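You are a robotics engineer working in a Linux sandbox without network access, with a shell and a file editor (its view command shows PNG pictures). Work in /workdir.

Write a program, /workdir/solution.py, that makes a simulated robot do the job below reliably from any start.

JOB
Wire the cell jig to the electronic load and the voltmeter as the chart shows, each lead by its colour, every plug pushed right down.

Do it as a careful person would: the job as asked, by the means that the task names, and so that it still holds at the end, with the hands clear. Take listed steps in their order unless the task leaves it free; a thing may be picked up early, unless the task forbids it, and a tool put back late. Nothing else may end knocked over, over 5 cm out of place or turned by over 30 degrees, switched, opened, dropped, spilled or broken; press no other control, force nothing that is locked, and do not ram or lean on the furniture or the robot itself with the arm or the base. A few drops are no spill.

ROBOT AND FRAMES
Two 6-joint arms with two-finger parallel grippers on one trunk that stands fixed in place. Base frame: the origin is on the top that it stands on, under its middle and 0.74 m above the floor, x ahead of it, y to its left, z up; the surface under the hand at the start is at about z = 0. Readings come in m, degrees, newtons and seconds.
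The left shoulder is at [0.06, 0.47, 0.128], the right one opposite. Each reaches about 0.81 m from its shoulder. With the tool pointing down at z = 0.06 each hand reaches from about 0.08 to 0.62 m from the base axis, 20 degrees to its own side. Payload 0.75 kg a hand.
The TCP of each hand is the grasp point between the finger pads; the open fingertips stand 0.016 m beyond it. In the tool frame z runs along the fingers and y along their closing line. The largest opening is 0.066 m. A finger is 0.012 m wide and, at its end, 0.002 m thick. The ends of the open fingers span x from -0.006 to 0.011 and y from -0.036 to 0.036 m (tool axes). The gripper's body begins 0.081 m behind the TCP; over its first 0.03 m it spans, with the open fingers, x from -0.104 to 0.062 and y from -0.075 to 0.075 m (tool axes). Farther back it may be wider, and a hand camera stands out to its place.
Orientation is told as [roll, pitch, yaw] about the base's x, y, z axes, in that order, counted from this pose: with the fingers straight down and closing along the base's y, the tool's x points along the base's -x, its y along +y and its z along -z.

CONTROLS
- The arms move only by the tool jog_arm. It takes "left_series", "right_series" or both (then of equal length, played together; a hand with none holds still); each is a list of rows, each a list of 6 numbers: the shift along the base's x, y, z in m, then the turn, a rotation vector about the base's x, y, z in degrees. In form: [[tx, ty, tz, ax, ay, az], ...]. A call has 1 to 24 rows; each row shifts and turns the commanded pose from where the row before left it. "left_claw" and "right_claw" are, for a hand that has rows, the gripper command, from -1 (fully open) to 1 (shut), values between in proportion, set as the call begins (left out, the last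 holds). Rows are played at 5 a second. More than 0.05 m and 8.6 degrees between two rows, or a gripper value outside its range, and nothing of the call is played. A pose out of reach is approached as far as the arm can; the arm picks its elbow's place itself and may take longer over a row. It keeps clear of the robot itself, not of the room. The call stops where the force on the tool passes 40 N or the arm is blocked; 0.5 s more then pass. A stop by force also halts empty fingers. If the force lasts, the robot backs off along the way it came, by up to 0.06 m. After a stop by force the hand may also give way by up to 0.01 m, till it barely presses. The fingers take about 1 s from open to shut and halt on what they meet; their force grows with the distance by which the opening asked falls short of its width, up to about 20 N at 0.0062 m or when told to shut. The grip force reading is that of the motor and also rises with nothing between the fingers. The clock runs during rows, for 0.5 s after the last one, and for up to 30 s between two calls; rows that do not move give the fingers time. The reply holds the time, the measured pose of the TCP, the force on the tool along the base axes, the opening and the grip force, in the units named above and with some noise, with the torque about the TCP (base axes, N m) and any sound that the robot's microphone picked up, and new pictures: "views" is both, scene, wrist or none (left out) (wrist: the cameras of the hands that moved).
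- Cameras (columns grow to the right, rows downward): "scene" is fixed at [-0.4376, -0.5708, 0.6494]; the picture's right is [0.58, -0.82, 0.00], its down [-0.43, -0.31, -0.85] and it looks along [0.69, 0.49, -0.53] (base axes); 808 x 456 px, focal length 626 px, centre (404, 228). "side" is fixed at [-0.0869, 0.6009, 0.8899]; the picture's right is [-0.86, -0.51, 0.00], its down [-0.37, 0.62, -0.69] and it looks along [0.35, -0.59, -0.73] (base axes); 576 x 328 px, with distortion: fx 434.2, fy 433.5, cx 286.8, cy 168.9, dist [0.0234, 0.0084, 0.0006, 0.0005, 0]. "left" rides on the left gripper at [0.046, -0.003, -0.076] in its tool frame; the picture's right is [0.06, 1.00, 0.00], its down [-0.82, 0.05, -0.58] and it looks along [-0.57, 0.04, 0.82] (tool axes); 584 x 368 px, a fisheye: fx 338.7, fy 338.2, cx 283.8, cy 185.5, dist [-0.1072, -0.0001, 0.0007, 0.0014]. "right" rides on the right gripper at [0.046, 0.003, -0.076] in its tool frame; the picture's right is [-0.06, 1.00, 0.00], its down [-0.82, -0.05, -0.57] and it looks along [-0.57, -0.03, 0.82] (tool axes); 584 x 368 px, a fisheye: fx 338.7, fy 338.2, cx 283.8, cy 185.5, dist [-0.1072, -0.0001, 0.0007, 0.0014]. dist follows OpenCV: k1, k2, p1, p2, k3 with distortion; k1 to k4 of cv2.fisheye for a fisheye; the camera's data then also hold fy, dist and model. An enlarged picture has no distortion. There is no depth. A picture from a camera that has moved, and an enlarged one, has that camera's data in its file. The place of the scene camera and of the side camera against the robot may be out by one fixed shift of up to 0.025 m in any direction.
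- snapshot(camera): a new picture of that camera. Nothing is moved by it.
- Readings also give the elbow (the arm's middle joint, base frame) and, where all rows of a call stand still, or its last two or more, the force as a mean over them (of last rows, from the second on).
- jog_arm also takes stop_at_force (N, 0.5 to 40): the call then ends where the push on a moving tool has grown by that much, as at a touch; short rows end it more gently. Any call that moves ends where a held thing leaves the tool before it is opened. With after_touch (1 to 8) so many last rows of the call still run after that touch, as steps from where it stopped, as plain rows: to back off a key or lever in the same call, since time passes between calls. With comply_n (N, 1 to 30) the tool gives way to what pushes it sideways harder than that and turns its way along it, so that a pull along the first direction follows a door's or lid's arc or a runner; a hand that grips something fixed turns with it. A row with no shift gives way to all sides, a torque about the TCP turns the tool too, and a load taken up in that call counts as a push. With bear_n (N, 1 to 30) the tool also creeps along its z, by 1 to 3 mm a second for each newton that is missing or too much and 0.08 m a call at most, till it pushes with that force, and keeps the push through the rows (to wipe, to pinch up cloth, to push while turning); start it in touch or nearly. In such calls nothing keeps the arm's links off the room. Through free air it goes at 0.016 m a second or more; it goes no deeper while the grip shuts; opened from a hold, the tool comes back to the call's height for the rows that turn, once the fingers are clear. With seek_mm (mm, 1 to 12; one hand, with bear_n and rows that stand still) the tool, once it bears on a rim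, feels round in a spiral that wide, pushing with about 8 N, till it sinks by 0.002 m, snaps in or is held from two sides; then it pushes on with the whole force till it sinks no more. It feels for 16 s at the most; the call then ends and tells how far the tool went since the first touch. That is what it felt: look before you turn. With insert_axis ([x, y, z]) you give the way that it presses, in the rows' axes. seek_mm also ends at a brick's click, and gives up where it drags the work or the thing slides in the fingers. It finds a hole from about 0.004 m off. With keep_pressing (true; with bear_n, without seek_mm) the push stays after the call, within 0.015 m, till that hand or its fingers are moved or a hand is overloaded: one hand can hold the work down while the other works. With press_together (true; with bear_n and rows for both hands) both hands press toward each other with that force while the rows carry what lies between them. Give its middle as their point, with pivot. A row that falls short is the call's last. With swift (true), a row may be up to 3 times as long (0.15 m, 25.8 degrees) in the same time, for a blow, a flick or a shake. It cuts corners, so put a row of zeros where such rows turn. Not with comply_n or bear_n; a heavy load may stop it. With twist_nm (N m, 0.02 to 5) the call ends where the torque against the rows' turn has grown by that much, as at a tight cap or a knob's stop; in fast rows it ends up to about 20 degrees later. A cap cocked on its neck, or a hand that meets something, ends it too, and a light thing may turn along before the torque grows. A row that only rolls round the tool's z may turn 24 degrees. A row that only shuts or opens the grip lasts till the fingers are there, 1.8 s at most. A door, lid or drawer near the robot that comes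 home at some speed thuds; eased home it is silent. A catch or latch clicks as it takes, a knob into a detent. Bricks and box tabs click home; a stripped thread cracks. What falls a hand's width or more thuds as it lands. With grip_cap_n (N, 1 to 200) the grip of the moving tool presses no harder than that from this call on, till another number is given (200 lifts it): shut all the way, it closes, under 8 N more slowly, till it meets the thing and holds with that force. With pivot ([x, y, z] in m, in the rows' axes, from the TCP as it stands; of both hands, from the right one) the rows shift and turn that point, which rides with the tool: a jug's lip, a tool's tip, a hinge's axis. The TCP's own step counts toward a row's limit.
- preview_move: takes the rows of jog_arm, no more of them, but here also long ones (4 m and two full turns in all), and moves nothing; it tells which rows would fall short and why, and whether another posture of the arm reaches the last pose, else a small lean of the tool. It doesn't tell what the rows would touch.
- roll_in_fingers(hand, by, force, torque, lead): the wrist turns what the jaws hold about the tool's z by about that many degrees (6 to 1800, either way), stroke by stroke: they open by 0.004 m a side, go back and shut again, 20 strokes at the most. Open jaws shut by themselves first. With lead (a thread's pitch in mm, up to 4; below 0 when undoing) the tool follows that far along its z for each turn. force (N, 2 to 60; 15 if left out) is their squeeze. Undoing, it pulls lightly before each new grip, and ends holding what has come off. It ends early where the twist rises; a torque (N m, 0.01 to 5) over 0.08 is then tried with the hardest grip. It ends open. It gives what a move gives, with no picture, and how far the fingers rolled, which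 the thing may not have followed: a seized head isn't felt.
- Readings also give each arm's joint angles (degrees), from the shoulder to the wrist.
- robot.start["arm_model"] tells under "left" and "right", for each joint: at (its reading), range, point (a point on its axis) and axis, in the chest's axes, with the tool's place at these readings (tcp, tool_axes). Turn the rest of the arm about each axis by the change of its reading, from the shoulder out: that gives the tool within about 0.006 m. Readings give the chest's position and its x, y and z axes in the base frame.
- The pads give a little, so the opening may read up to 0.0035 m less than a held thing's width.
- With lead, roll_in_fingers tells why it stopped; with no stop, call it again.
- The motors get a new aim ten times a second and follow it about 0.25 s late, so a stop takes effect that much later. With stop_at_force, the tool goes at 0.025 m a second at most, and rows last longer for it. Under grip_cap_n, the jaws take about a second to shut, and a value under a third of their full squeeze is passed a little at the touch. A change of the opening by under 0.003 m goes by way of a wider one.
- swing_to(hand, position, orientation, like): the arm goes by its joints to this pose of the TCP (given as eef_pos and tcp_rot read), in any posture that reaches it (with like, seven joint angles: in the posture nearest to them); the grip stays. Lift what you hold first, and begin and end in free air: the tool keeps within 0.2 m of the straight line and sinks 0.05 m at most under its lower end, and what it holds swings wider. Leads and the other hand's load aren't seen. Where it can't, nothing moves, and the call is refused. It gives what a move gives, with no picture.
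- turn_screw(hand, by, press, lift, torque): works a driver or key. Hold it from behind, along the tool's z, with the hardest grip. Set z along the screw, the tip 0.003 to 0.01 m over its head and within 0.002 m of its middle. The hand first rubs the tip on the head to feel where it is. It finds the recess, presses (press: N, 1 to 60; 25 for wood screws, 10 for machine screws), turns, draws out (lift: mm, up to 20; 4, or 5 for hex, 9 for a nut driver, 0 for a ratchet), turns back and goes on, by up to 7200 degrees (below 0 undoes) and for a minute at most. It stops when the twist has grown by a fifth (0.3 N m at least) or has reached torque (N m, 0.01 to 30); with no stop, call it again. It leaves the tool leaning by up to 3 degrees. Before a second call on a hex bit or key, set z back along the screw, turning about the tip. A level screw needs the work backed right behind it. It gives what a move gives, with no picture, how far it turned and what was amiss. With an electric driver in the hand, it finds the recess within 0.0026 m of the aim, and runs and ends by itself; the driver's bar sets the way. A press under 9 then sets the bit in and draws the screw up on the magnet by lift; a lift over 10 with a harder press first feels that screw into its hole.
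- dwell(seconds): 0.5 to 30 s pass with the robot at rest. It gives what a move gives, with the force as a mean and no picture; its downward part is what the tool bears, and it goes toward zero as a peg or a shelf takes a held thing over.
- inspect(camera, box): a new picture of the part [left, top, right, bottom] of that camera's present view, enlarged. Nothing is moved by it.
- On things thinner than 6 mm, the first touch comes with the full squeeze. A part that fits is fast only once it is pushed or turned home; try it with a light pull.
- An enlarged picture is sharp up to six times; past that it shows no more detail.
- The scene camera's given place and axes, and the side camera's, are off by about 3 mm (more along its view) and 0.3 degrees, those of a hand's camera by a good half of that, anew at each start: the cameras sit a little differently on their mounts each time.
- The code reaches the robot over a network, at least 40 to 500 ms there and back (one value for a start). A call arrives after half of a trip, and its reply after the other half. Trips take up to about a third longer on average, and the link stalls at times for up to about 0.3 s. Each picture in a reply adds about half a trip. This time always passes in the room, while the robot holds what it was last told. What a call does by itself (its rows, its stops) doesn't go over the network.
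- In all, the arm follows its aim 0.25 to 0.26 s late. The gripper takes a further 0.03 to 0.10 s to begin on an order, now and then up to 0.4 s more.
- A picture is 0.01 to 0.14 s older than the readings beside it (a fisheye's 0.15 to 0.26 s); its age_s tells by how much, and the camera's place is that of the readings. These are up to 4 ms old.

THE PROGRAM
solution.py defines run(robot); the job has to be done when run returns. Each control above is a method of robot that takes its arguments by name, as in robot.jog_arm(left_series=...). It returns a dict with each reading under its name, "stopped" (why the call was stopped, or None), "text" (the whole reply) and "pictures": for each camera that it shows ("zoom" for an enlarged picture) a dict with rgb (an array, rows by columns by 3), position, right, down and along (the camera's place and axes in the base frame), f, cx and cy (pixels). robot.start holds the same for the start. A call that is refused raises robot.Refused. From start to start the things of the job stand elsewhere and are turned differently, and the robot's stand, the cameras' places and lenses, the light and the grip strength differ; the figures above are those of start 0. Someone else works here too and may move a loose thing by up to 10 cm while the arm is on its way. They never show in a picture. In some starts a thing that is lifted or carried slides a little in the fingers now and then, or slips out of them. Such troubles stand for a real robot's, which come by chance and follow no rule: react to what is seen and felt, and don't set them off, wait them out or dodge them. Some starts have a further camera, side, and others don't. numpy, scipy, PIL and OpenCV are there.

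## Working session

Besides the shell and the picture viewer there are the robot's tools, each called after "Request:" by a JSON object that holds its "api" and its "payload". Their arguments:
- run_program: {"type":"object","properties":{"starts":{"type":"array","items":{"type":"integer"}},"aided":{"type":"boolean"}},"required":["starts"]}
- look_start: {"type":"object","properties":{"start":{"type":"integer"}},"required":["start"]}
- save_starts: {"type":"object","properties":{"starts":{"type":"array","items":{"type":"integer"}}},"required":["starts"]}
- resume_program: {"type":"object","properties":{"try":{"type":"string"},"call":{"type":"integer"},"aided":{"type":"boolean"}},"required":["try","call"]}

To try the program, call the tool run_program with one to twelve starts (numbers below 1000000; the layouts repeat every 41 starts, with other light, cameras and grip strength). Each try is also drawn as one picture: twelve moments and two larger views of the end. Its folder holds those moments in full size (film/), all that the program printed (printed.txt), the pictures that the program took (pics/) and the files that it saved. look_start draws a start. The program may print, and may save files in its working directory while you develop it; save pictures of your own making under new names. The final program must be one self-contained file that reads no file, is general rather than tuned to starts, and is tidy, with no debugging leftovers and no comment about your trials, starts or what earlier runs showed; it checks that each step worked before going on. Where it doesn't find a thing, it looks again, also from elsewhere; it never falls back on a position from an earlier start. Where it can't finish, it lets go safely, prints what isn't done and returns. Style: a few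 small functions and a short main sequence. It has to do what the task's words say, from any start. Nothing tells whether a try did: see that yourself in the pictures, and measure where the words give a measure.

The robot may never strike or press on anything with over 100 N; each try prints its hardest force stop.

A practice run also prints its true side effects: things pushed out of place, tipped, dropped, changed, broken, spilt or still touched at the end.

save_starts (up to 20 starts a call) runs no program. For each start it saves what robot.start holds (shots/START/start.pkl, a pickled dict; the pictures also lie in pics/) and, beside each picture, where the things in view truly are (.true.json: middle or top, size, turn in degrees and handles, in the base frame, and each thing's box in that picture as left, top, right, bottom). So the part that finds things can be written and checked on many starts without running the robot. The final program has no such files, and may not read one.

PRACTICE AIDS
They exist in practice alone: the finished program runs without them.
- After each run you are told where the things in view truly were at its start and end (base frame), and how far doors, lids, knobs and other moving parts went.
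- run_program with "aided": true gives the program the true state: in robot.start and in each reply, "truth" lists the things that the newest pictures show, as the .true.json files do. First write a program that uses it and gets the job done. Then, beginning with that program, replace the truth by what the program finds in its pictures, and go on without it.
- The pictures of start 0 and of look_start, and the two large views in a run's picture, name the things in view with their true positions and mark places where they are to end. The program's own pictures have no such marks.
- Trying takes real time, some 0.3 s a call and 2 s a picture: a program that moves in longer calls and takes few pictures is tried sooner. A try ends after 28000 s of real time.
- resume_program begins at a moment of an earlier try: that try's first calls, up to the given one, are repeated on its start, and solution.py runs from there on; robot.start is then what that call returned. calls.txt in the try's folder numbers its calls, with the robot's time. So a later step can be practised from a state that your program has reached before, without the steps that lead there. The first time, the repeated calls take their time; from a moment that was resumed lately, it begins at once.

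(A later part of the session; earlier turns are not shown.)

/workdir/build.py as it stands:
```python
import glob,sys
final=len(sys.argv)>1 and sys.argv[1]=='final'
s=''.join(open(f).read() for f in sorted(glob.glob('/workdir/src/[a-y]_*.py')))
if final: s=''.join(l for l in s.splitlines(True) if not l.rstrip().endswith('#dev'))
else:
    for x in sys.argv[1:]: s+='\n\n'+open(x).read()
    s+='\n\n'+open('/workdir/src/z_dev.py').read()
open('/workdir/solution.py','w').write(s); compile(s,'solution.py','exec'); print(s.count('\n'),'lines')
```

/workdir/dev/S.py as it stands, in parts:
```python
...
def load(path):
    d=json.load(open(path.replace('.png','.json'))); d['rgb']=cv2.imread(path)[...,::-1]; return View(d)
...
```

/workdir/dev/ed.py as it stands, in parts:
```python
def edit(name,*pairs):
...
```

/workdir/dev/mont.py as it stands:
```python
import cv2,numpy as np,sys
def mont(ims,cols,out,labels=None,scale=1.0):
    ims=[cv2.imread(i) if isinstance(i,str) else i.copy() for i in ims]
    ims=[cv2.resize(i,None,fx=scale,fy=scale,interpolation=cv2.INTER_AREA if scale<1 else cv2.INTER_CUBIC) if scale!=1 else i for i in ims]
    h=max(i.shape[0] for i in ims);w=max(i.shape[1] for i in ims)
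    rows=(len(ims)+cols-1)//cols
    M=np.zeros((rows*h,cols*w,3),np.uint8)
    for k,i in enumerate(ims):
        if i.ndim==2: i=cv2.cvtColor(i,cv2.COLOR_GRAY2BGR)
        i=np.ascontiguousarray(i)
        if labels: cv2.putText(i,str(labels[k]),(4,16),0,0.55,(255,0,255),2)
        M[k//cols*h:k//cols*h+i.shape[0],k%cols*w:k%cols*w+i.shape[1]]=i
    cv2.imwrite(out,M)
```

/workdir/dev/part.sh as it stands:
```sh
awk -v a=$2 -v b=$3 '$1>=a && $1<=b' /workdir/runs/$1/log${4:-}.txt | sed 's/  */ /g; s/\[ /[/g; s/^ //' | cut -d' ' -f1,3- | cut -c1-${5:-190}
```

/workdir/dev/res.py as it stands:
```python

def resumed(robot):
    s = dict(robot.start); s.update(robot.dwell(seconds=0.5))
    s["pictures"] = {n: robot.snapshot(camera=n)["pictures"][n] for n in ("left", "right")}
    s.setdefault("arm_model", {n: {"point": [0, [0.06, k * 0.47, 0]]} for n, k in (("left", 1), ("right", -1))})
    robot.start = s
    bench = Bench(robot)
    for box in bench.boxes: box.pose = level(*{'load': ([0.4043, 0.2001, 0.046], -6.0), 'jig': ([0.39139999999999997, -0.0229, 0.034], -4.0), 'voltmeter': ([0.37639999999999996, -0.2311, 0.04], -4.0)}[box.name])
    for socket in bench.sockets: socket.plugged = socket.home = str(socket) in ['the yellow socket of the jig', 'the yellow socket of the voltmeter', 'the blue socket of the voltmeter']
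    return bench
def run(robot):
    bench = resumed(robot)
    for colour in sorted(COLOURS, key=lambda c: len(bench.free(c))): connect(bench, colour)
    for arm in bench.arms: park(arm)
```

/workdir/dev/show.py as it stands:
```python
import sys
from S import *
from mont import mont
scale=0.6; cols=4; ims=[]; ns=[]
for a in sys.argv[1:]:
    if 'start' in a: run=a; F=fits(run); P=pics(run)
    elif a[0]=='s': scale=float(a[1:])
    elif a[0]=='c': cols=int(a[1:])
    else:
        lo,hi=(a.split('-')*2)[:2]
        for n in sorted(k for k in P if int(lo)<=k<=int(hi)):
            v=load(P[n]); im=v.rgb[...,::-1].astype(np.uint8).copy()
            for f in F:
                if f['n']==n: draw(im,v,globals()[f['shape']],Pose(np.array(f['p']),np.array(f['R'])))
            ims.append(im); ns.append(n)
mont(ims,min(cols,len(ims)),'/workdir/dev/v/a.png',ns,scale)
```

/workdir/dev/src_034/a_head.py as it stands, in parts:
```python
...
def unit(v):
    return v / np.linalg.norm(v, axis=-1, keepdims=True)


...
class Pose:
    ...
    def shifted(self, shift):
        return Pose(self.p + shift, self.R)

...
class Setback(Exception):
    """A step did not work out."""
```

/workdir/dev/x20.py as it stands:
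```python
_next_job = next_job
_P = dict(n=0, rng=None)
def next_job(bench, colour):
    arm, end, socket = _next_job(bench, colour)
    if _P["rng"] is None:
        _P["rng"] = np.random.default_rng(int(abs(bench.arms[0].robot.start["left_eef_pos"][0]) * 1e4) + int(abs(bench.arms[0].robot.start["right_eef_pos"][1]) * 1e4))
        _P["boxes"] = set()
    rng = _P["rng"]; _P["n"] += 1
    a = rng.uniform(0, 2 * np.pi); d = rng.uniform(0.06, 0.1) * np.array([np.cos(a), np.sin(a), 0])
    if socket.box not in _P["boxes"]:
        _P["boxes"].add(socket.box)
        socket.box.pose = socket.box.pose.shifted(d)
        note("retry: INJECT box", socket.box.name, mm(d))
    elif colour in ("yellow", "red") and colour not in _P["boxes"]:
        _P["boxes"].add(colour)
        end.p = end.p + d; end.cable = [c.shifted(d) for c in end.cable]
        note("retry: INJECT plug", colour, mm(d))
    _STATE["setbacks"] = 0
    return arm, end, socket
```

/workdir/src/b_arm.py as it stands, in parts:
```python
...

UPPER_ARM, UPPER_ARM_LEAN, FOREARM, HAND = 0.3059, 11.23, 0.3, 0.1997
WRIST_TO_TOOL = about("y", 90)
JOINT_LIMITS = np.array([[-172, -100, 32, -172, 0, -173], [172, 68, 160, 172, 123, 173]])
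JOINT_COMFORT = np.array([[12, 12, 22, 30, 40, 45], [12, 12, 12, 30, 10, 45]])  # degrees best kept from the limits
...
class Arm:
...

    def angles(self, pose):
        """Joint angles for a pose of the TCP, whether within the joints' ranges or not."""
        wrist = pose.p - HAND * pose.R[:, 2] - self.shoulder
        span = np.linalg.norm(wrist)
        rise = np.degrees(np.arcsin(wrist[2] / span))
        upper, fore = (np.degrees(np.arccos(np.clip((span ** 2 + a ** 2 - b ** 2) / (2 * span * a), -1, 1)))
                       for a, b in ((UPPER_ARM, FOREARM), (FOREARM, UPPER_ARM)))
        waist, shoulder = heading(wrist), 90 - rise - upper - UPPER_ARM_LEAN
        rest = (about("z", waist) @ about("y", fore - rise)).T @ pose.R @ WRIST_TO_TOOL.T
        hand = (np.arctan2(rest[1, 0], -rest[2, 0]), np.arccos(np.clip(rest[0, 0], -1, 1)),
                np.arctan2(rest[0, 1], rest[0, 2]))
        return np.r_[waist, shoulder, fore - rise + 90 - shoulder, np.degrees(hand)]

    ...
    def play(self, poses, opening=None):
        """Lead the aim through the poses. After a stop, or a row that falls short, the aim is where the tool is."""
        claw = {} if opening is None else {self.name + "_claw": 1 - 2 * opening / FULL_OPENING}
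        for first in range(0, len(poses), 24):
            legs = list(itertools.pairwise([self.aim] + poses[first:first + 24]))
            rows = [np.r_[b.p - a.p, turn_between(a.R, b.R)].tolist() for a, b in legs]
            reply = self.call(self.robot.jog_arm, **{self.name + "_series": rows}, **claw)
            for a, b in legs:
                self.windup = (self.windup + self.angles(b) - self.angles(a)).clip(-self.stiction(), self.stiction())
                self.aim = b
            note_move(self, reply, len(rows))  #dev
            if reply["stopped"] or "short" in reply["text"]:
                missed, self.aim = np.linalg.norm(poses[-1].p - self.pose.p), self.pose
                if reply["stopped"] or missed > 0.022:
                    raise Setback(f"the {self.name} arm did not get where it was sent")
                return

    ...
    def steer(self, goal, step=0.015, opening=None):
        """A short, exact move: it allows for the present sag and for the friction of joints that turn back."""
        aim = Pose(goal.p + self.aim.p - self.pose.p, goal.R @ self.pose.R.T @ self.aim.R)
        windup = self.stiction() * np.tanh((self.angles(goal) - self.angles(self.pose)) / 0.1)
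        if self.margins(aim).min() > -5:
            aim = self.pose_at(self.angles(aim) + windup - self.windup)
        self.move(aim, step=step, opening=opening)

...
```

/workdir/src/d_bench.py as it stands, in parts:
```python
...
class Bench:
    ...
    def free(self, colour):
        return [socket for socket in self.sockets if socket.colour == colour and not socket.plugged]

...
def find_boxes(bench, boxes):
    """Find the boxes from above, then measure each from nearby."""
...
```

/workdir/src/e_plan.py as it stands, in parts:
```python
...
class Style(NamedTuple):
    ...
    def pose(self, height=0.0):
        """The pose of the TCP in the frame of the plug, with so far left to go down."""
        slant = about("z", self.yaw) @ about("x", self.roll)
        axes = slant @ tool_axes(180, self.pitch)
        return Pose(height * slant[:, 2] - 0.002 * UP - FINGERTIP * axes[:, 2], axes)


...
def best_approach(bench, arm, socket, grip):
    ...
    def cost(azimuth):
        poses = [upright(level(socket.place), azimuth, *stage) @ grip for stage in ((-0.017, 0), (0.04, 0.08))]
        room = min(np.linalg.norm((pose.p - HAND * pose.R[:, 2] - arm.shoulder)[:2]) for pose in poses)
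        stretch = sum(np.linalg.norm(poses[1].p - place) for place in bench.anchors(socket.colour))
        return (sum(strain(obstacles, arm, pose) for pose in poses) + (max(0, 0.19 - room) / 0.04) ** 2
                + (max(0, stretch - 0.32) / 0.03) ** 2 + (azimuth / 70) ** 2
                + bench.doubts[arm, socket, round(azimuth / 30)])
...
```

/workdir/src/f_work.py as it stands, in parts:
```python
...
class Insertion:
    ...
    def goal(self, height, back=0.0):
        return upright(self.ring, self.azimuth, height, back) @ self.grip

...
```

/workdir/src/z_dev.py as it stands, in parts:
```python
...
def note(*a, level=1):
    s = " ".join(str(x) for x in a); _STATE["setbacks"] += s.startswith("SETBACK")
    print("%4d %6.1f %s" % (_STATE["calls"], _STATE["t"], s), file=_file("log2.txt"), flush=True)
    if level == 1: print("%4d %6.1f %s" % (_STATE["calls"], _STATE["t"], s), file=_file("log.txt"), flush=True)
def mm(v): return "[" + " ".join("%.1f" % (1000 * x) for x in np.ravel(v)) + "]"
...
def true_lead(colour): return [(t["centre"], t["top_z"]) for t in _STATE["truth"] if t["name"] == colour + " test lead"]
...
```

```bash
cd /workdir && sh dev/part.sh 037_start5161 484 512 "" 330; python - <<'EOF'
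import pickle,glob
s=pickle.load(open(sorted(glob.glob('/workdir/shots/*/start.pkl'))[0],'rb'))
print(s['arm_model']['left']['range'])
EOF
cat dev/mkres.py
```

```text
485 plugs yellow 0 [100.0 -161.1 7.0] -128 q0.79
485 option the yellow socket of the voltmeter left 0.2 0.2
485 pick left cost 0.0 (126, 0, 0) [100.0 -161.1 7.0]
488 lying q0.81 [110.2 -162.5 -3.1] ypr[-131 -1.9 0.5] fingertip at [4.0 -10.7 105.6] F [-2.3 13.6 -0.8] TRUE [0.103, -0.175, 0.007] tilt 90
488 pick left cost 0.0 (126, 0, 0) [110.2 -162.5 7.0]
490 lying q0.74 [108.2 -163.8 -2.7] ypr[-131 -0.9 -0.4] fingertip at [-1.9 -1.3 51.4] F [0.8 -3.8 3.4] TRUE [0.103, -0.175, 0.007] tilt 90
493 lying q0.68 [107.6 -164.7 -2.2] ypr[-131 -0.4 0.3] fingertip at [-1.4 0.6 17.5] F [-0.8 6.9 2.2] TRUE [0.103, -0.175, 0.007] tilt 90
495 lying q0.63 [107.7 -165.1 -1.9] ypr[-131 -0.1 0.3] fingertip at [-0.3 0.2 -1.3] F [1. -1.8 3.9] TRUE [0.103, -0.175, 0.007] tilt 90
496 closed w 13.0 miss [-0.3 0.2 0.7]
498 held q0.57 tip[-0.7 0.7 -2.2] ypr[1 0.2 0.0]
498 insert the yellow socket of the voltmeter cost 0.2 az 0 easiest 0.2
500 ins q0.99 tip [-45.6 63.9 26.9] tilt [-1.4 -0.7] held q0.52 tip[-0.7 0.8 -2.1] ypr[1 0.4 0.0] F [0.6 -19.5 -2.5] TRUE [0.25, -0.073, 0.095] tilt 1
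501 mv l 6 [239.2 -126.1 122.0] trail [-1.5 8.9 -7.2] F [-0.2 6.1 1.5] w 13.0 q [-89 67 14 56 94 -82] !! None None ['left hand out of reach, approached as far as the arm can: row 5 (row 5: joint 2 at its end (1 is at the shoulder); short by 0.009 m and 0.0 degrees)']
502 ins q0.99 tip [-50.1 4.5 43.6] tilt [0.1 -1.5] held q0.55 tip[-0.7 0.8 -2.2] ypr[0 0.6 0.0] F [-0.2 6.1 1.5] TRUE [0.245, -0.131, 0.112] tilt 3
503 mv l 4 [245.1 -127.3 102.1] trail [-4.2 3.2 11.7] F [-1.2 5.7 3.1] w 13.0 q [-88 69 14 56 93 -82] !! None None ['left hand out of reach, approached as far as the arm can: row 3 (row 3: joint 2 at its end (1 is at the shoulder); short by 0.012 m and 1.0 degrees)']
504 ins q0.88 tip [-44.2 4.0 23.1] tilt [0.2 -0.4] held q0.55 tip[-0.7 0.8 -2.2] ypr[0 0.4 0.0] F [-1.2 5.7 3.1] TRUE [0.25, -0.132, 0.091] tilt 2
505 mv l 3 [247.0 -127.2 94.6] trail [-17.2 4.9 -19.6] F [-0.5 -5.4 -2.3] w 13.0 q [-88 69 15 56 92 -82] !! None None ['left hand out of reach, approached as far as the arm can: row 1 (row 1: joint 2 at its end (1 is at the shoulder); short by 0.007 m and 0.0 degrees)']
505 retry: suppressed the left arm did not get where it was sent
506 mv l 2 [247.0 -126.0 109.5] trail [0.0 1.2 -10.1] F [0.1 0.9 -1.4] w 13.0 q [-88 69 14 56 93 -80] !! None None ['left hand out of reach, approached as far as the arm can: row 1 (row 1: the arm is stretched; short by 0.009 m and 0.0 degrees)']
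507 mv l 2 [247.1 -123.8 104.2] trail [24.8 8.7 -19.1] F [0.5 -14.2 -3.7] w 13.0 q [-88 68 17 56 93 -82] !! None None ['left hand out of reach, approached as far as the arm can: row 1 (row 1: the arm is stretched; short by 0.026 m and 1.0 degrees)']
507 spot cost 0.7
507 lay down at [220.0 -180.0 6.9] ypr[-106 0.0 0.0]
508 mv l 19 [239.7 -131.0 118.0] trail [17.0 39.7 74.4] F [-0.1 1.6 2.7] w 13.0 q [-85 65 12 39 93 -89] !! None None ['left hand out of reach, approached as far as the arm can: row 4 (row 4: the arm is stretched; short by 0.004 m and 3.0 degrees)']
508 retry: suppressed the left arm did not get where it was sent
510 mv l 3 [238.6 -129.5 122.0] trail [-1.1 1.5 -48.0] F [1.4 -8.1 2.9] w 27.8 q [-85 68 4 38 96 -87] !! None None ['left hand out of reach, approached as far as the arm can: row 1 (row 1: the arm is stretched; short by 0.017 m and 0.0 degrees)']
510 SETBACK the left arm did not get where it was sent
511 mv l 3 [238.5 -129.0 113.7] trail [-0.1 0.5 -56.3] F [-0.6 8.9 -8. ] w 27.8 q [-85 68 6 38 96 -87] !! None None ['left hand out of reach, approached as far as the arm can: row 1 (row 1: the arm is stretched; short by 0.02 m and 0.0 degrees)']
511 SETBACK the left arm did not get where it was sent
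512 mv l 3 [238.5 -128.5 113.6] trail [0.0 0.5 -56.4] F [-0.4 2. -6.7] w 27.8 q [-85 68 6 38 96 -87] !! None None ['left hand out of reach, approached as far as the arm can: row 1 (row 1: the arm is stretched; short by 0.025 m and 0.0 degrees)']
512 SETBACK the left arm did not get where it was sent
[[-175.0, 175.0], [-104.0, 70.0], [0.0, 0.0], [2.0, 178.0], [-175.0, 175.0], [-105.0, 126.0], [-175.0, 175.0]]
"""mkres.py RUN CALL -> dev/res.py with resumed(robot) giving the bench"""
import sys,re
run,call=sys.argv[1],int(sys.argv[2]); B={}; D=[]
for l in open(f'/workdir/runs/{run}/log.txt'):
    if int(l.split()[0])>call: break
    if m:=re.search(r'box (\w+) \[(.*?)\] (-?\d+)',l): B[m[1]]=([float(x)/1000 for x in m[2].split()],float(m[3]))
    if 'DONE' in l: D.append(l.split('DONE ')[1].strip())
open('/workdir/dev/res.py','w').write(f'''
def resumed(robot):
    s = dict(robot.start); s.update(robot.dwell(seconds=0.5))
    s["pictures"] = {{n: robot.snapshot(camera=n)["pictures"][n] for n in ("left", "right")}}
    s.setdefault("arm_model", {{n: {{"point": [0, [0.06, k * 0.47, 0]]}} for n, k in (("left", 1), ("right", -1))}})
    robot.start = s
    bench = Bench(robot)
    for box in bench.boxes: box.pose = level(*{B}[box.name])
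    for socket in bench.sockets: socket.plugged = socket.home = str(socket) in {D}
    return bench
def run(robot):
    bench = resumed(robot)
    for colour in sorted(COLOURS, key=lambda c: len(bench.free(c))): connect(bench, colour)
    for arm in bench.arms: park(arm)
''')
```

```bash
cd /workdir && python - <<'EOF'
import json,glob,numpy as np
for f in sorted(glob.glob('runs/03[4-7]*/moves.jsonl')+glob.glob('runs/02[4-9]*/moves.jsonl')):
    M=[json.loads(l) for l in open(f)]
    a=np.array([m['aim'] for m in M]); q=np.array([m['q'] for m in M])
    if a[:,2].min()<30 or q[:,2].min()<26: print(f.split('/')[1], 'aim min %.1f q min %.1f'%(a[:,2].min(),q[:,2].min()), 'q1 max %.1f'%a[:,1].max(), [(m['n'],round(m['aim'][2]),round(m['q'][2])) for m in M if m['aim'][2]<26 or m['q'][2]<22][:12])
EOF
```

```text
029_start1063 aim min 25.4 q min 23.9 q1 max 59.7 [(506, 25, 28)]
034_start3100 aim min 14.5 q min 26.9 q1 max 70.5 [(245, 19, 28), (265, 15, 27), (267, 15, 27)]
035_start4123 aim min 11.2 q min 18.1 q1 max 59.9 [(156, 11, 18)]
037_start5145 aim min 11.2 q min 15.5 q1 max 67.9 [(446, 11, 16)]
037_start5146 aim min 35.6 q min 24.1 q1 max 59.1 []
037_start5147 aim min 11.2 q min 15.8 q1 max 70.5 [(428, 11, 18), (457, 11, 22), (458, 11, 17), (459, 11, 16)]
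037_start5148 aim min 11.2 q min 14.2 q1 max 73.4 [(117, 11, 19), (201, 24, 30), (202, 11, 14), (203, 11, 15), (205, 11, 15), (213, 11, 14), (214, 11, 14), (215, 11, 16)]
037_start5153 aim min 11.2 q min 14.4 q1 max 62.0 [(106, 26, 15), (108, 11, 14), (109, 14, 15)]
037_start5161 aim min 11.2 q min 13.4 q1 max 71.7 [(501, 11, 15), (503, 11, 15), (505, 11, 13), (506, 11, 14), (507, 11, 18), (508, 52, 14), (509, 14, 14), (510, 11, 19), (511, 11, 15), (512, 11, 15), (513, 11, 16), (514, 11, 15)]
```

```bash
cd /workdir && cp -r src dev/src_036 && cat dev/ed.py && cd dev && python - <<'EOF'
from ed import edit
edit('b',
("UPPER_ARM, UPPER_ARM_LEAN, FOREARM, HAND = 0.3059, 11.23, 0.3, 0.1997\n",
 "UPPER_ARM, UPPER_ARM_LEAN, FOREARM, HAND = 0.3059, 11.23, 0.3, 0.1997\nLONGEST_SPAN = UPPER_ARM + FOREARM - 0.002\n"),
('''    def angles(self, pose):
        """Joint angles for a pose of the TCP, whether within the joints' ranges or not."""
        wrist = pose.p - HAND * pose.R[:, 2] - self.shoulder
''','''    def to_wrist(self, pose):
        return pose.p - HAND * pose.R[:, 2] - self.shoulder

    def drawn_in(self, pose):
        """The nearest pose that leaves the elbow bent: a straight arm locks."""
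        wrist = self.to_wrist(pose)
        return pose.shifted(min(0, LONGEST_SPAN - np.linalg.norm(wrist)) * unit(wrist))

    def angles(self, pose):
        """Joint angles for a pose of the TCP, whether within the joints' ranges or not."""
        wrist = self.to_wrist(pose)
'''),
("[self.aim] + poses[first:first + 24]))","[self.aim, *map(self.drawn_in, poses[first:first + 24])]))"),
('''        aim = Pose(goal.p + self.aim.p - self.pose.p, goal.R''','''        if np.linalg.norm(self.to_wrist(goal)) > LONGEST_SPAN + 0.02:
            raise Setback(f"the {self.name} arm does not reach so far")
        aim = Pose(goal.p + self.aim.p - self.pose.p, goal.R'''))
edit('e',("np.linalg.norm((pose.p - HAND * pose.R[:, 2] - arm.shoulder)[:2])","np.linalg.norm(arm.to_wrist(pose)[:2])"))
EOF
python mkres.py 037_start5161 510; cd ..; python build.py dev/res.py
```

```text
def edit(name,*pairs):
    import glob
    p=glob.glob(f'/workdir/src/{name}_*.py')[0]; s=open(p).read()
    for pr in pairs:
        if len(pr)==2:
            assert s.count(pr[0])==1,(s.count(pr[0]),pr[0]); s=s.replace(*pr)
        else:
            assert s.count(pr[0])==1,(s.count(pr[0]),pr[0]); a=s.index(pr[0]); b=s.index(pr[1],a+1) if pr[1] else len(s); s=s[:a]+pr[2]+s[b:]
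    open(p,'w').write(s)
1366 lines
```

Request:
{"api": "resume_program", "payload": {"try": "037_start5161", "call": 510, "aided": true}}

```text
start 5161: the program ran to its end; ended at 878 s after 54 calls; force stops 1, the hardest at 40 N; side effects: none; picture: runs/038_start5161/film.png
truly, at the start (base frame, m): red test lead middle [0.166, -0.017, 0.003]; red banana plug middle [0.153, 0.206, 0.007], turned -94.0 degrees; red banana plug middle [0.178, -0.24, 0.007], turned -95.0 degrees; black test lead middle [0.241, -0.011, 0.003]; black banana plug middle [0.228, 0.212, 0.007], turned -94.0 degrees; black banana plug middle [0.254, -0.234, 0.007], turned -95.0 degrees; yellow test lead middle [0.099, 0.039, 0.003]; yellow banana plug middle [0.085, 0.262, 0.007], turned -94.0 degrees; yellow banana plug middle [0.113, -0.184, 0.007], turned -95.0 degrees; blue test lead middle [0.184, 0.158, 0.003]; blue banana plug middle [0.174, 0.381, 0.007], turned -95.0 degrees; blue banana plug middle [0.193, -0.066, 0.007], turned -96.0 degrees; bench voltmeter middle [0.339, -0.118, 0.02], turned -98.0 degrees; electronic load middle [0.327, 0.294, 0.023], turned -89.0 degrees; cell test jig middle [0.342, 0.075, 0.029], turned -90.0 degrees; wiring chart middle [0.524, 0.075, 0.133], turned -90.0 degrees
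truly, at the end (base frame, m): red test lead middle [0.348, 0.204, 0.117]; red banana plug middle [0.285, 0.318, 0.058], turned 21.0 degrees; red banana plug middle [0.299, 0.142, 0.046], turned 21.0 degrees; black test lead middle [0.34, 0.143, 0.123]; black banana plug middle [0.285, 0.268, 0.058], turned -165.0 degrees; black banana plug middle [0.299, 0.01, 0.046], turned 23.0 degrees; yellow test lead middle [0.302, -0.058, 0.092]; yellow banana plug middle [0.299, 0.098, 0.046], turned 180.0 degrees; yellow banana plug middle [0.294, -0.137, 0.052], turned -91.0 degrees; blue test lead middle [0.319, 0.014, 0.096]; blue banana plug middle [0.299, 0.054, 0.046], turned 161.0 degrees; blue banana plug middle [0.301, -0.087, 0.052], turned 0.0 degrees; electronic load middle [0.327, 0.294, 0.023], turned -89.0 degrees; cell sensing card middle [0.283, 0.533, 0.026], turned -90.0 degrees; green terminal plug middle [0.225, 0.533, 0.019], turned -90.0 degrees; cell sensing card middle [0.345, 0.533, 0.026], turned 90.0 degrees
```

```bash
cd /workdir; sh dev/part.sh 038_start5161 0 60 2 200 | grep -v track | cut -c1-200
```

```text
4 mv l 3 [237.6 -118.5 153.0] trail [0.0 -2.5 -12.4] F [0.2 -1.5 -3.4] w 27.8 q [-85 64 5 39 99 -84]
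5 mv l 10 [233.5 -4.9 258.8] trail [33.5 -164.9 -81.2] F [-0.5 2.3 1.4] w 65.8 q [-74 48 7 12 126 -76] !! stopped in row 7 (left hand): the force on the tool passed its limit at 40 N (the readings are
5 SETBACK the left arm did not get where it was sent
6 mv l 6 [233.0 -5.4 258.1] trail [33.0 -165.4 -81.9] F [-0.8 3.3 0.2] w 65.8 q [-74 48 7 12 126 -76] !! None None ['left hand out of reach, approached as far as the arm can: row 1 (row 1: joint 3, 5 
6 SETBACK the left arm did not get where it was sent
7 mv l 6 [233.0 -5.5 257.9] trail [33.0 -165.5 -82.1] F [-0.4 2.7 1.4] w 65.8 q [-74 48 7 12 126 -76] !! None None ['left hand out of reach, approached as far as the arm can: row 1 (row 1: joint 3, 5 
7 SETBACK the left arm did not get where it was sent
8 mv l 6 [232.9 -7.0 250.9] trail [32.9 -167.0 -89.1] F [-1.5 2.3 -3.6] w 65.8 q [-74 48 8 12 125 -76] !! None None ['left hand out of reach, approached as far as the arm can: row 1 (row 1: joint 5 at
8 SETBACK the left arm did not get where it was sent
9 mv l 6 [204.8 158.2 341.2] trail [4.8 -1.8 1.2] F [6.7 -11. 6. ] w 65.8 q [-57 6 62 -16 120 -65]
11 mv l 6 [201.2 326.3 347.1] trail [1.2 -3.7 7.1] F [4.5 -4.7 4.4] w 65.8 q [-37 -20 88 -10 121 -42]
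12 mv r 6 [200.8 -161.5 339.3] trail [0.8 -1.5 -0.7] F [-3.9 -7. -6.1] w 65.8 q [58 5 63 15 120 64]
13 plugs yellow 1 [168.5 -151.8 7.0] -14 q0.68
13 option the yellow socket of the voltmeter right 0.2 0.2
13 pick right cost 0.0 (126, 0, 0) [168.5 -151.8 7.0]
14 mv r 24 [156.9 -152.0 125.2] trail [-2.5 -2.4 2.3] F [0.5 0.6 3.8] w 65.8 q [92 4 113 -34 78 -62]
15 mv r 1 [157.2 -152.3 124.4] trail [-2.2 -2.7 1.5] F [-0.5 0.4 4.1] w 65.8 q [92 4 113 -34 78 -62]
16 lying q0.78 [166.6 -160.2 5.7] ypr[-13 -1.9 0.6] fingertip at [0.9 6.4 105.5] F [-0.5 0.4 4.1] TRUE [0.176, -0.163, 0.007] tilt 90
16 pick right cost 0.0 (126, 0, 0) [166.6 -160.2 7.0]
17 mv r 5 [157.6 -158.3 73.2] trail [-0.8 -3.2 3.3] F [0. 1.1 4.2] w 39.8 q [94 9 119 -39 70 -54]
18 lying q0.81 [167.0 -160.1 6.4] ypr[-13 -1.7 0.0] fingertip at [0.8 -0.3 53.9] F [0. 1.1 4.2] TRUE [0.176, -0.163, 0.007] tilt 90
19 mv r 1 [157.5 -158.2 72.8] trail [-0.9 -3.1 2.9] F [0. 0.9 4. ] w 27.8 q [94 9 119 -39 70 -54]
20 mv r 6 [156.5 -156.5 35.1] trail [-1.9 -1.7 3.0] F [-0.6 2. 5. ] w 27.8 q [94 14 121 -40 65 -49]
21 lying q0.76 [167.8 -160.0 6.9] ypr[-13 -0.8 0.4] fingertip at [-2.6 0.9 15.5] F [-0.6 2. 5. ] TRUE [0.176, -0.163, 0.007] tilt 90
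22 mv r 3 [158.3 -157.9 17.2] trail [-3.0 -1.6 2.4] F [-0.5 1.4 4.3] w 27.8 q [93 16 122 -41 61 -47]
23 lying q0.71 [168.0 -159.7 6.9] ypr[-14 -0.8 -0.5] fingertip at [-1.1 -0.6 -3.0] F [-0.5 1.4 4.3] TRUE [0.176, -0.163, 0.007] tilt 90
24 mv r 1 [158.3 -158.1 16.3] trail [-3.0 -1.8 1.5] F [-1.9 6.3 3.9] w 13.0 q [93 16 122 -41 61 -47]
24 closed w 13.0 miss [-1.1 -0.6 -1.0]
25 mv r 7 [159.7 -160.6 98.0] trail [-0.3 -4.6 -6.8] F [0.2 0.5 -6.4] w 13.0 q [93 6 117 -37 74 -58]
26 held q0.59 tip[-1.0 0.2 -3.6] ypr[1 0.3 0.0]
26 insert the yellow socket of the voltmeter cost 0.1 az 0 easiest 0.2
27 mv r 22 [216.3 -131.9 129.3] trail [-2.1 -3.0 1.9] F [-0.8 1.5 4.2] w 13.0 q [91 7 118 -59 72 119]
28 ins q0.99 tip [-64.7 2.4 48.7] tilt [1.4 -0.4] held q0.63 tip[-1.1 0.2 -3.5] ypr[0 0.3 0.0] F [-0.8 1.5 4.2] TRUE [0.229, -0.133, 0.117] tilt 4
29 mv r 3 [233.9 -135.9 114.0] trail [-2.2 -4.2 3.4] F [-0.9 1.9 5.2] w 13.0 q [88 8 120 -60 67 120]
30 ins q0.99 tip [-47.7 -1.2 33.1] tilt [0.7 -0.2] held q0.55 tip[-1.1 0.2 -3.7] ypr[0 0.0 0.0] F [-0.9 1.9 5.2] TRUE [0.246, -0.137, 0.102] tilt 3
31 mv r 3 [242.7 -134.0 93.2] trail [-1.6 -3.3 3.8] F [-1.1 1.4 5. ] w 13.0 q [86 10 121 -62 64 122]
32 ins q0.81 tip [-39.4 0.7 11.6] tilt [-0.2 -0. ] held q0.58 tip[-1.1 0.2 -3.7] ypr[0 0.0 0.0] F [-1.1 1.4 5. ] TRUE [0.255, -0.136, 0.08] tilt 2
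33 mv r 4 [259.2 -133.1 114.5] trail [-0.3 -4.6 -7.7] F [0.3 0.5 -6.9] w 13.0 q [83 8 119 -61 64 117]
34 mv r 3 [280.8 -135.2 110.1] trail [-1.4 -5.0 -0.4] F [-1.8 -7.8 0.3] w 13.0 q [80 9 119 -63 62 117]
35 mv r 3 [280.3 -132.4 89.5] trail [-1.9 -0.1 2.7] F [-0.8 1. 5.2] w 13.0 q [80 12 120 -65 60 120]
36 ins q0.96 tip [-1.4 2.9 8.3] tilt [-0.3 0. ] held q0.57 tip[-1.1 0.2 -3.7] ypr[0 0.0 0.0] F [-0.8 1. 5.2] TRUE [0.293, -0.134, 0.077] tilt 2
37 mv r 2 [281.3 -136.3 85.2] trail [-1.9 -1.1 2.8] F [-0.8 1.9 3.7] w 13.0 q [80 12 121 -66 59 122]
38 ins q0.91 tip [-0.3 -0.9 4.2] tilt [0. -0.2] held q0.59 tip[-1.1 0.2 -3.7] ypr[0 0.0 0.0] F [-0.8 1.9 3.7] TRUE [0.294, -0.138, 0.073] tilt 2
39 mv r 4 [280.7 -134.8 78.8] trail [-2.5 -0.4 4.6] F [-3.4 -1.2 8. ] w 13.0 q [80 13 121 -67 59 123]
40 ins q0.90 tip [-0.5 0.4 -2.2] tilt [0.2 -0.4] held q0.48 tip[-1.1 0.2 -3.7] ypr[0 0.0 0.0] F [-3.4 -1.2 8. ] TRUE [0.293, -0.136, 0.066] tilt 2
41 mv r 4 [280.1 -135.7 74.4] trail [-3.6 -0.6 5.2] F [-3.5 1.6 8.3] w 13.0 q [80 13 122 -68 58 125]
42 ins q0.92 tip [-1.1 0.1 -6.4] tilt [0.2 0.2] held q0.42 tip[-1.1 0.2 -3.7] ypr[0 0.0 0.0] F [-3.5 1.6 8.3] TRUE [0.293, -0.137, 0.062] tilt 2
43 mv r 3 [279.8 -135.5 70.1] trail [-3.5 -0.7 4.8] F [-3.7 -0.4 10.2] w 13.0 q [80 14 122 -68 58 126]
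44 mv r 3 [280.0 -135.3 68.3] trail [-3.6 -2.4 5.9] F [-7.3 -5.9 13.6] w 13.0 q [80 14 122 -68 58 126]
45 mv r 3 [280.4 -135.2 64.9] trail [-2.7 -3.0 6.2] F [-6.1 -5.6 11.5] w 13.0 q [80 15 122 -69 58 127] !! None snap []
46 mv r 4 [280.9 -135.0 63.6] trail [-0.9 -0.4 10.5] F [-7.4 -5.6 19.6] w 13.0 q [80 15 122 -69 58 127]
47 mv r 3 [281.0 -135.0 63.5] trail [0.5 -0.3 14.3] F [-6.8 -8.2 22.2] w 13.0 q [80 15 122 -69 58 128]
47 pushed [-6.8 -8.2 22.2] True
48 mv r 3 [281.3 -135.0 63.6] trail [-1.6 -1.1 2.9] F [-1.7 -4.5 6.4] w 13.0 q [80 15 122 -68 58 126]
49 ins q0.62 tip [0.2 -0.0 -17.1] tilt [0.1 -1.1] held q0.30 tip[-0.9 0.2 -3.7] ypr[-1 0.0 0.0] F [-1.7 -4.5 6.4] TRUE [0.294, -0.136, 0.052] tilt 1
49 DONE the yellow socket of the voltmeter
49 lead [([0.302, -0.057, 0.092], 0.109)]
50 mv r 1 [281.4 -135.2 63.8] trail [-1.5 -1.3 3.1] F [1.3 -2.4 1. ] w 27.8 q [80 15 122 -68 58 126]
51 mv r 4 [256.9 -138.3 77.1] trail [-0.2 -1.8 -4.4] F [2.2 8.9 -4.6] w 27.8 q [83 12 122 -64 60 124]
52 mv r 5 [212.4 -137.3 135.2] trail [-0.4 -2.2 -7.3] F [1.1 1.2 -6. ] w 27.8 q [91 5 119 -57 72 118]
53 mv r 2 [212.7 -136.1 163.3] trail [-0.1 -1.0 -6.7] F [0.8 0.2 -7. ] w 27.8 q [91 2 116 -56 75 113]
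54 mv r 12 [199.9 -331.1 338.9] trail [-0.1 -1.1 -1.1] F [0.3 1.1 -5.1] w 27.8 q [38 -21 90 8 120 41]
54 END wall 164 cpu 6
```

```bash
cd /workdir/dev && python - <<'EOF'
from ed import edit
edit('d',
("    colours: tuple\n    pose: Pose = None\n","    colours: tuple\n    pose: Pose = None\n    doubtful: bool = False  # it may have been moved since it was measured\n"),
("        self.doubts = Counter()  # sockets, and ways to them, where an insertion has failed\n","        self.misses = Counter()  # ways to a socket by which an insertion has failed\n"),
("if np.linalg.norm(place - socket.place) < 0.13]","if np.linalg.norm(place - socket.place) < 0.115]"),
('''def drift(bench''','''def check_boxes(bench):
    """Measure anew the boxes whose places are in doubt and that still have a free ring to go by."""
    boxes = []
    for socket in bench.sockets:
        if socket.box.doubtful and not socket.plugged:
            socket.box.doubtful = False
            boxes.append(socket.box)
    if boxes:
        find_boxes(bench, boxes)


def drift(bench'''))
edit('e',("bench.doubts[","bench.misses["))
edit('f',
('''    if doubtful := [socket.box for socket in bench.free(colour) if bench.doubts.pop(socket, 0)]:
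        find_boxes(bench, doubtful)
    arm, end, socket = next_job(bench, colour)
''','''    check_boxes(bench)
    arm, end, socket = next_job(bench, colour)
    socket.box.doubtful = True
'''),
("            bench.doubts.update([socket, (arm, socket, round(insertion.azimuth / 30))])\n","            bench.misses[arm, socket, round(insertion.azimuth / 30)] += 1\n"),
("            bench.doubts.clear()\n","            socket.box.doubtful = np.linalg.norm((insertion.ring.p - socket.place)[:2]) > 0.04\n            bench.misses.clear()\n"),
('note("DONE", socket); note("lead", true_lead(colour))','note("DONE", socket); note("lead", true_lead(colour), "ring off", mm(insertion.ring.p - socket.place))'))
EOF
cd ..; grep -n "doubts" src/*.py; python build.py dev/x20.py
```

```text
1384 lines
```

```bash
cd /workdir && sh dev/part.sh 037_start5153 214 300 "" 190 | grep -v "lying\|option\|pick" | head -60; sh dev/part.sh 037_start5145 305 325 2 190 | tail -22
```

```text
223 plugs blue 1 [243.3 -334.3 7.0] -122 q0.68 [199.2 71.3 7.0] 74 q0.68
233 closed w 13.8 miss [1.6 3.2 0.6]
235 held q0.55 tip[0.7 -1.0 -3.1] ypr[-0 -1.0 0.0]
235 insert the blue socket of the jig cost 0.3 az -10 easiest 0.3
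237 retry: suppressed lost sight of the blue ring
239 retry: suppressed lost sight of the blue ring
241 retry: suppressed lost sight of the blue ring
241 spot cost 2.9
241 lay down at [310.0 -0.0 6.9] ypr[39 0.0 0.0]
245 SETBACK could not line the plug up with the blue socket of the jig
247 box jig [368.2 -39.4 34.0] 1 3
250 box jig [401.3 -29.7 34.0] 4 1
262 plugs blue 4 [286.4 -267.3 7.0] -147 q0.83 [311.6 -15.9 7.0] 24 q0.63
279 closed w 13.0 miss [4.7 3.1 -3.4]
281 held q0.48 tip[6.0 -1.2 -6.2] ypr[-1 8.0 -0.0]
281 insert the blue socket of the jig cost 1.4 az -20 easiest 0.3
283 retry: suppressed lost sight of the blue ring
285 ins q0.98 tip [-61.0 -42.4 91.7] tilt [-16.4 5.2] held q0.37 tip[5.9 -1.1 -5.9] ypr[0 7.3 -0.0] F [-3.6 14.3 -2.2] TRUE [0.332, -0.067, 0.15] tilt 15
287 retry: suppressed lost sight of the blue ring
289 retry: suppressed lost sight of the blue ring
293 retry: suppressed lost sight of the blue ring
296 ins q0.98 tip [-143.7 -30.6 40.2] tilt [-4.9 0. ] held q0.50 tip[4.7 -1.2 -6.3] ypr[0 12.1 -0.0] F [2.4 -11.4 -4.5] TRUE [0.264, -0.011, 0.1] tilt 2
296 retry: suppressed the blue plug has slipped in the fingers
297 spot cost 1.2
297 lay down at [160.0 30.0 6.9] ypr[133 0.0 0.0]
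313 mv r 1 [172.1 -264.3 20.0] trail [0.1 0.7 5.4] F [2. 4.7 3.6] w 13.0 q [62 18 119 -1 81 -2]
313 closed w 13.0 miss [-1.1 -2.2 -0.3]
314 mv r 7 [169.7 -269.1 104.2] trail [-2.0 -3.5 -0.4] F [1. 0. -6.3] w 13.0 q [62 7 114 -1 97 -2]
315 held q0.55 tip[-1.4 0.5 -3.4] ypr[1 3.5 0.0]
315 insert the yellow socket of the voltmeter cost 0.8 az 5 easiest 0.7
316 mv r 20 [332.9 -230.8 128.4] trail [-0.2 -0.2 1.4] F [2.3 9.9 -1.6] w 13.0 q [65 -7 138 -80 48 117]
317 track ring yellow 0.23 [411.1 -213.5 42.9] ypr[0 -1.5 -0.9] moved [-7.7 9.4 2.9]
317 retry: suppressed lost sight of the yellow ring
318 mv r 4 [354.8 -260.5 160.6] trail [-0.7 -1.6 -4.3] F [0.4 0.1 -7. ] w 13.0 q [49 -14 126 -36 45 63]
319 track ring yellow 0.14 [422.3 -225.3 38.9] ypr[0 0.1 0.3] moved [3.5 -2.5 -1.1]
319 retry: suppressed lost sight of the yellow ring
320 mv r 3 [353.3 -201.5 167.8] trail [-0.5 -2.6 1.7] F [-5.1 -6.6 -3.8] w 13.0 q [50 -2 107 -18 60 52]
321 track ring yellow 0.20 [415.8 -229.1 45.7] ypr[0 -0.8 -0.4] moved [-3.0 -6.2 5.7]
321 retry: suppressed lost sight of the yellow ring
321 spot cost 2.5
321 lay down at [340.0 -330.0 6.9] ypr[-77 0.0 0.0]
322 mv r 17 [340.6 -319.0 49.9] trail [2.9 0.7 7.3] F [2.6 1.2 4.2] w 13.0 q [46 15 114 -29 75 -43]
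323 mv r 5 [340.9 -316.5 35.1] trail [6.4 3.3 21.8] F [0.3 1.1 3. ] w 12.7 q [47 17 116 -32 72 -38] !! stopped in row 5 (right hand): the force on the tool passed its limit at 42 N (the read
323 retry: suppressed the right arm did not get where it was sent
324 mv r 1 [339.1 -316.5 35.0] trail [-1.8 0.0 -0.1] F [0. 1.1 1.4] w 28.1 q [47 17 116 -32 72 -38]
325 mv r 5 [341.9 -314.5 163.9] trail [1.0 2.0 -6.1] F [-0.3 0.6 -6.8] w 28.1 q [47 5 104 -30 93 -50]
325 SETBACK could not line the plug up with the yellow socket of the voltmeter
```

```bash
cd /workdir/dev && python show.py 037_start5153 283 285 287 289 293 296 s0.5 c3
```

```text
(no output)
```

View /workdir/dev/v/a.png

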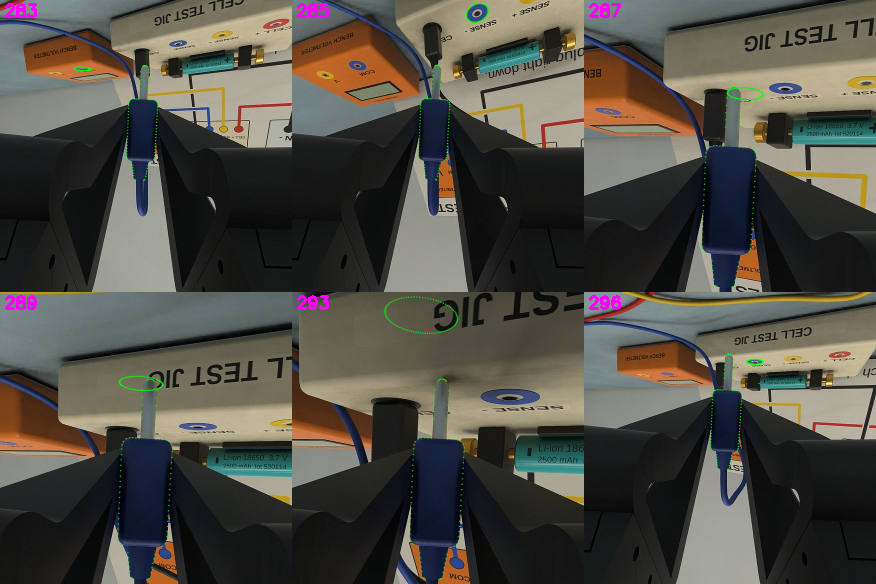

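```bash
cd /workdir/dev && cat show.py; ls ../runs/037_start5153/pics | head -5
```

```text
import sys
from S import *
from mont import mont
scale=0.6; cols=4; ims=[]; ns=[]
for a in sys.argv[1:]:
    if 'start' in a: run=a; F=fits(run); P=pics(run)
    elif a[0]=='s': scale=float(a[1:])
    elif a[0]=='c': cols=int(a[1:])
    else:
        lo,hi=(a.split('-')*2)[:2]
        for n in sorted(k for k in P if int(lo)<=k<=int(hi)):
            v=load(P[n]); im=v.rgb[...,::-1].astype(np.uint8).copy()
            for f in F:
                if f['n']==n: draw(im,v,globals()[f['shape']],Pose(np.array(f['p']),np.array(f['R'])))
            ims.append(im); ns.append(n)
mont(ims,min(cols,len(ims)),'/workdir/dev/v/a.png',ns,scale)
000_left.json
000_left.png
000_right.json
000_right.png
000_scene.json
```

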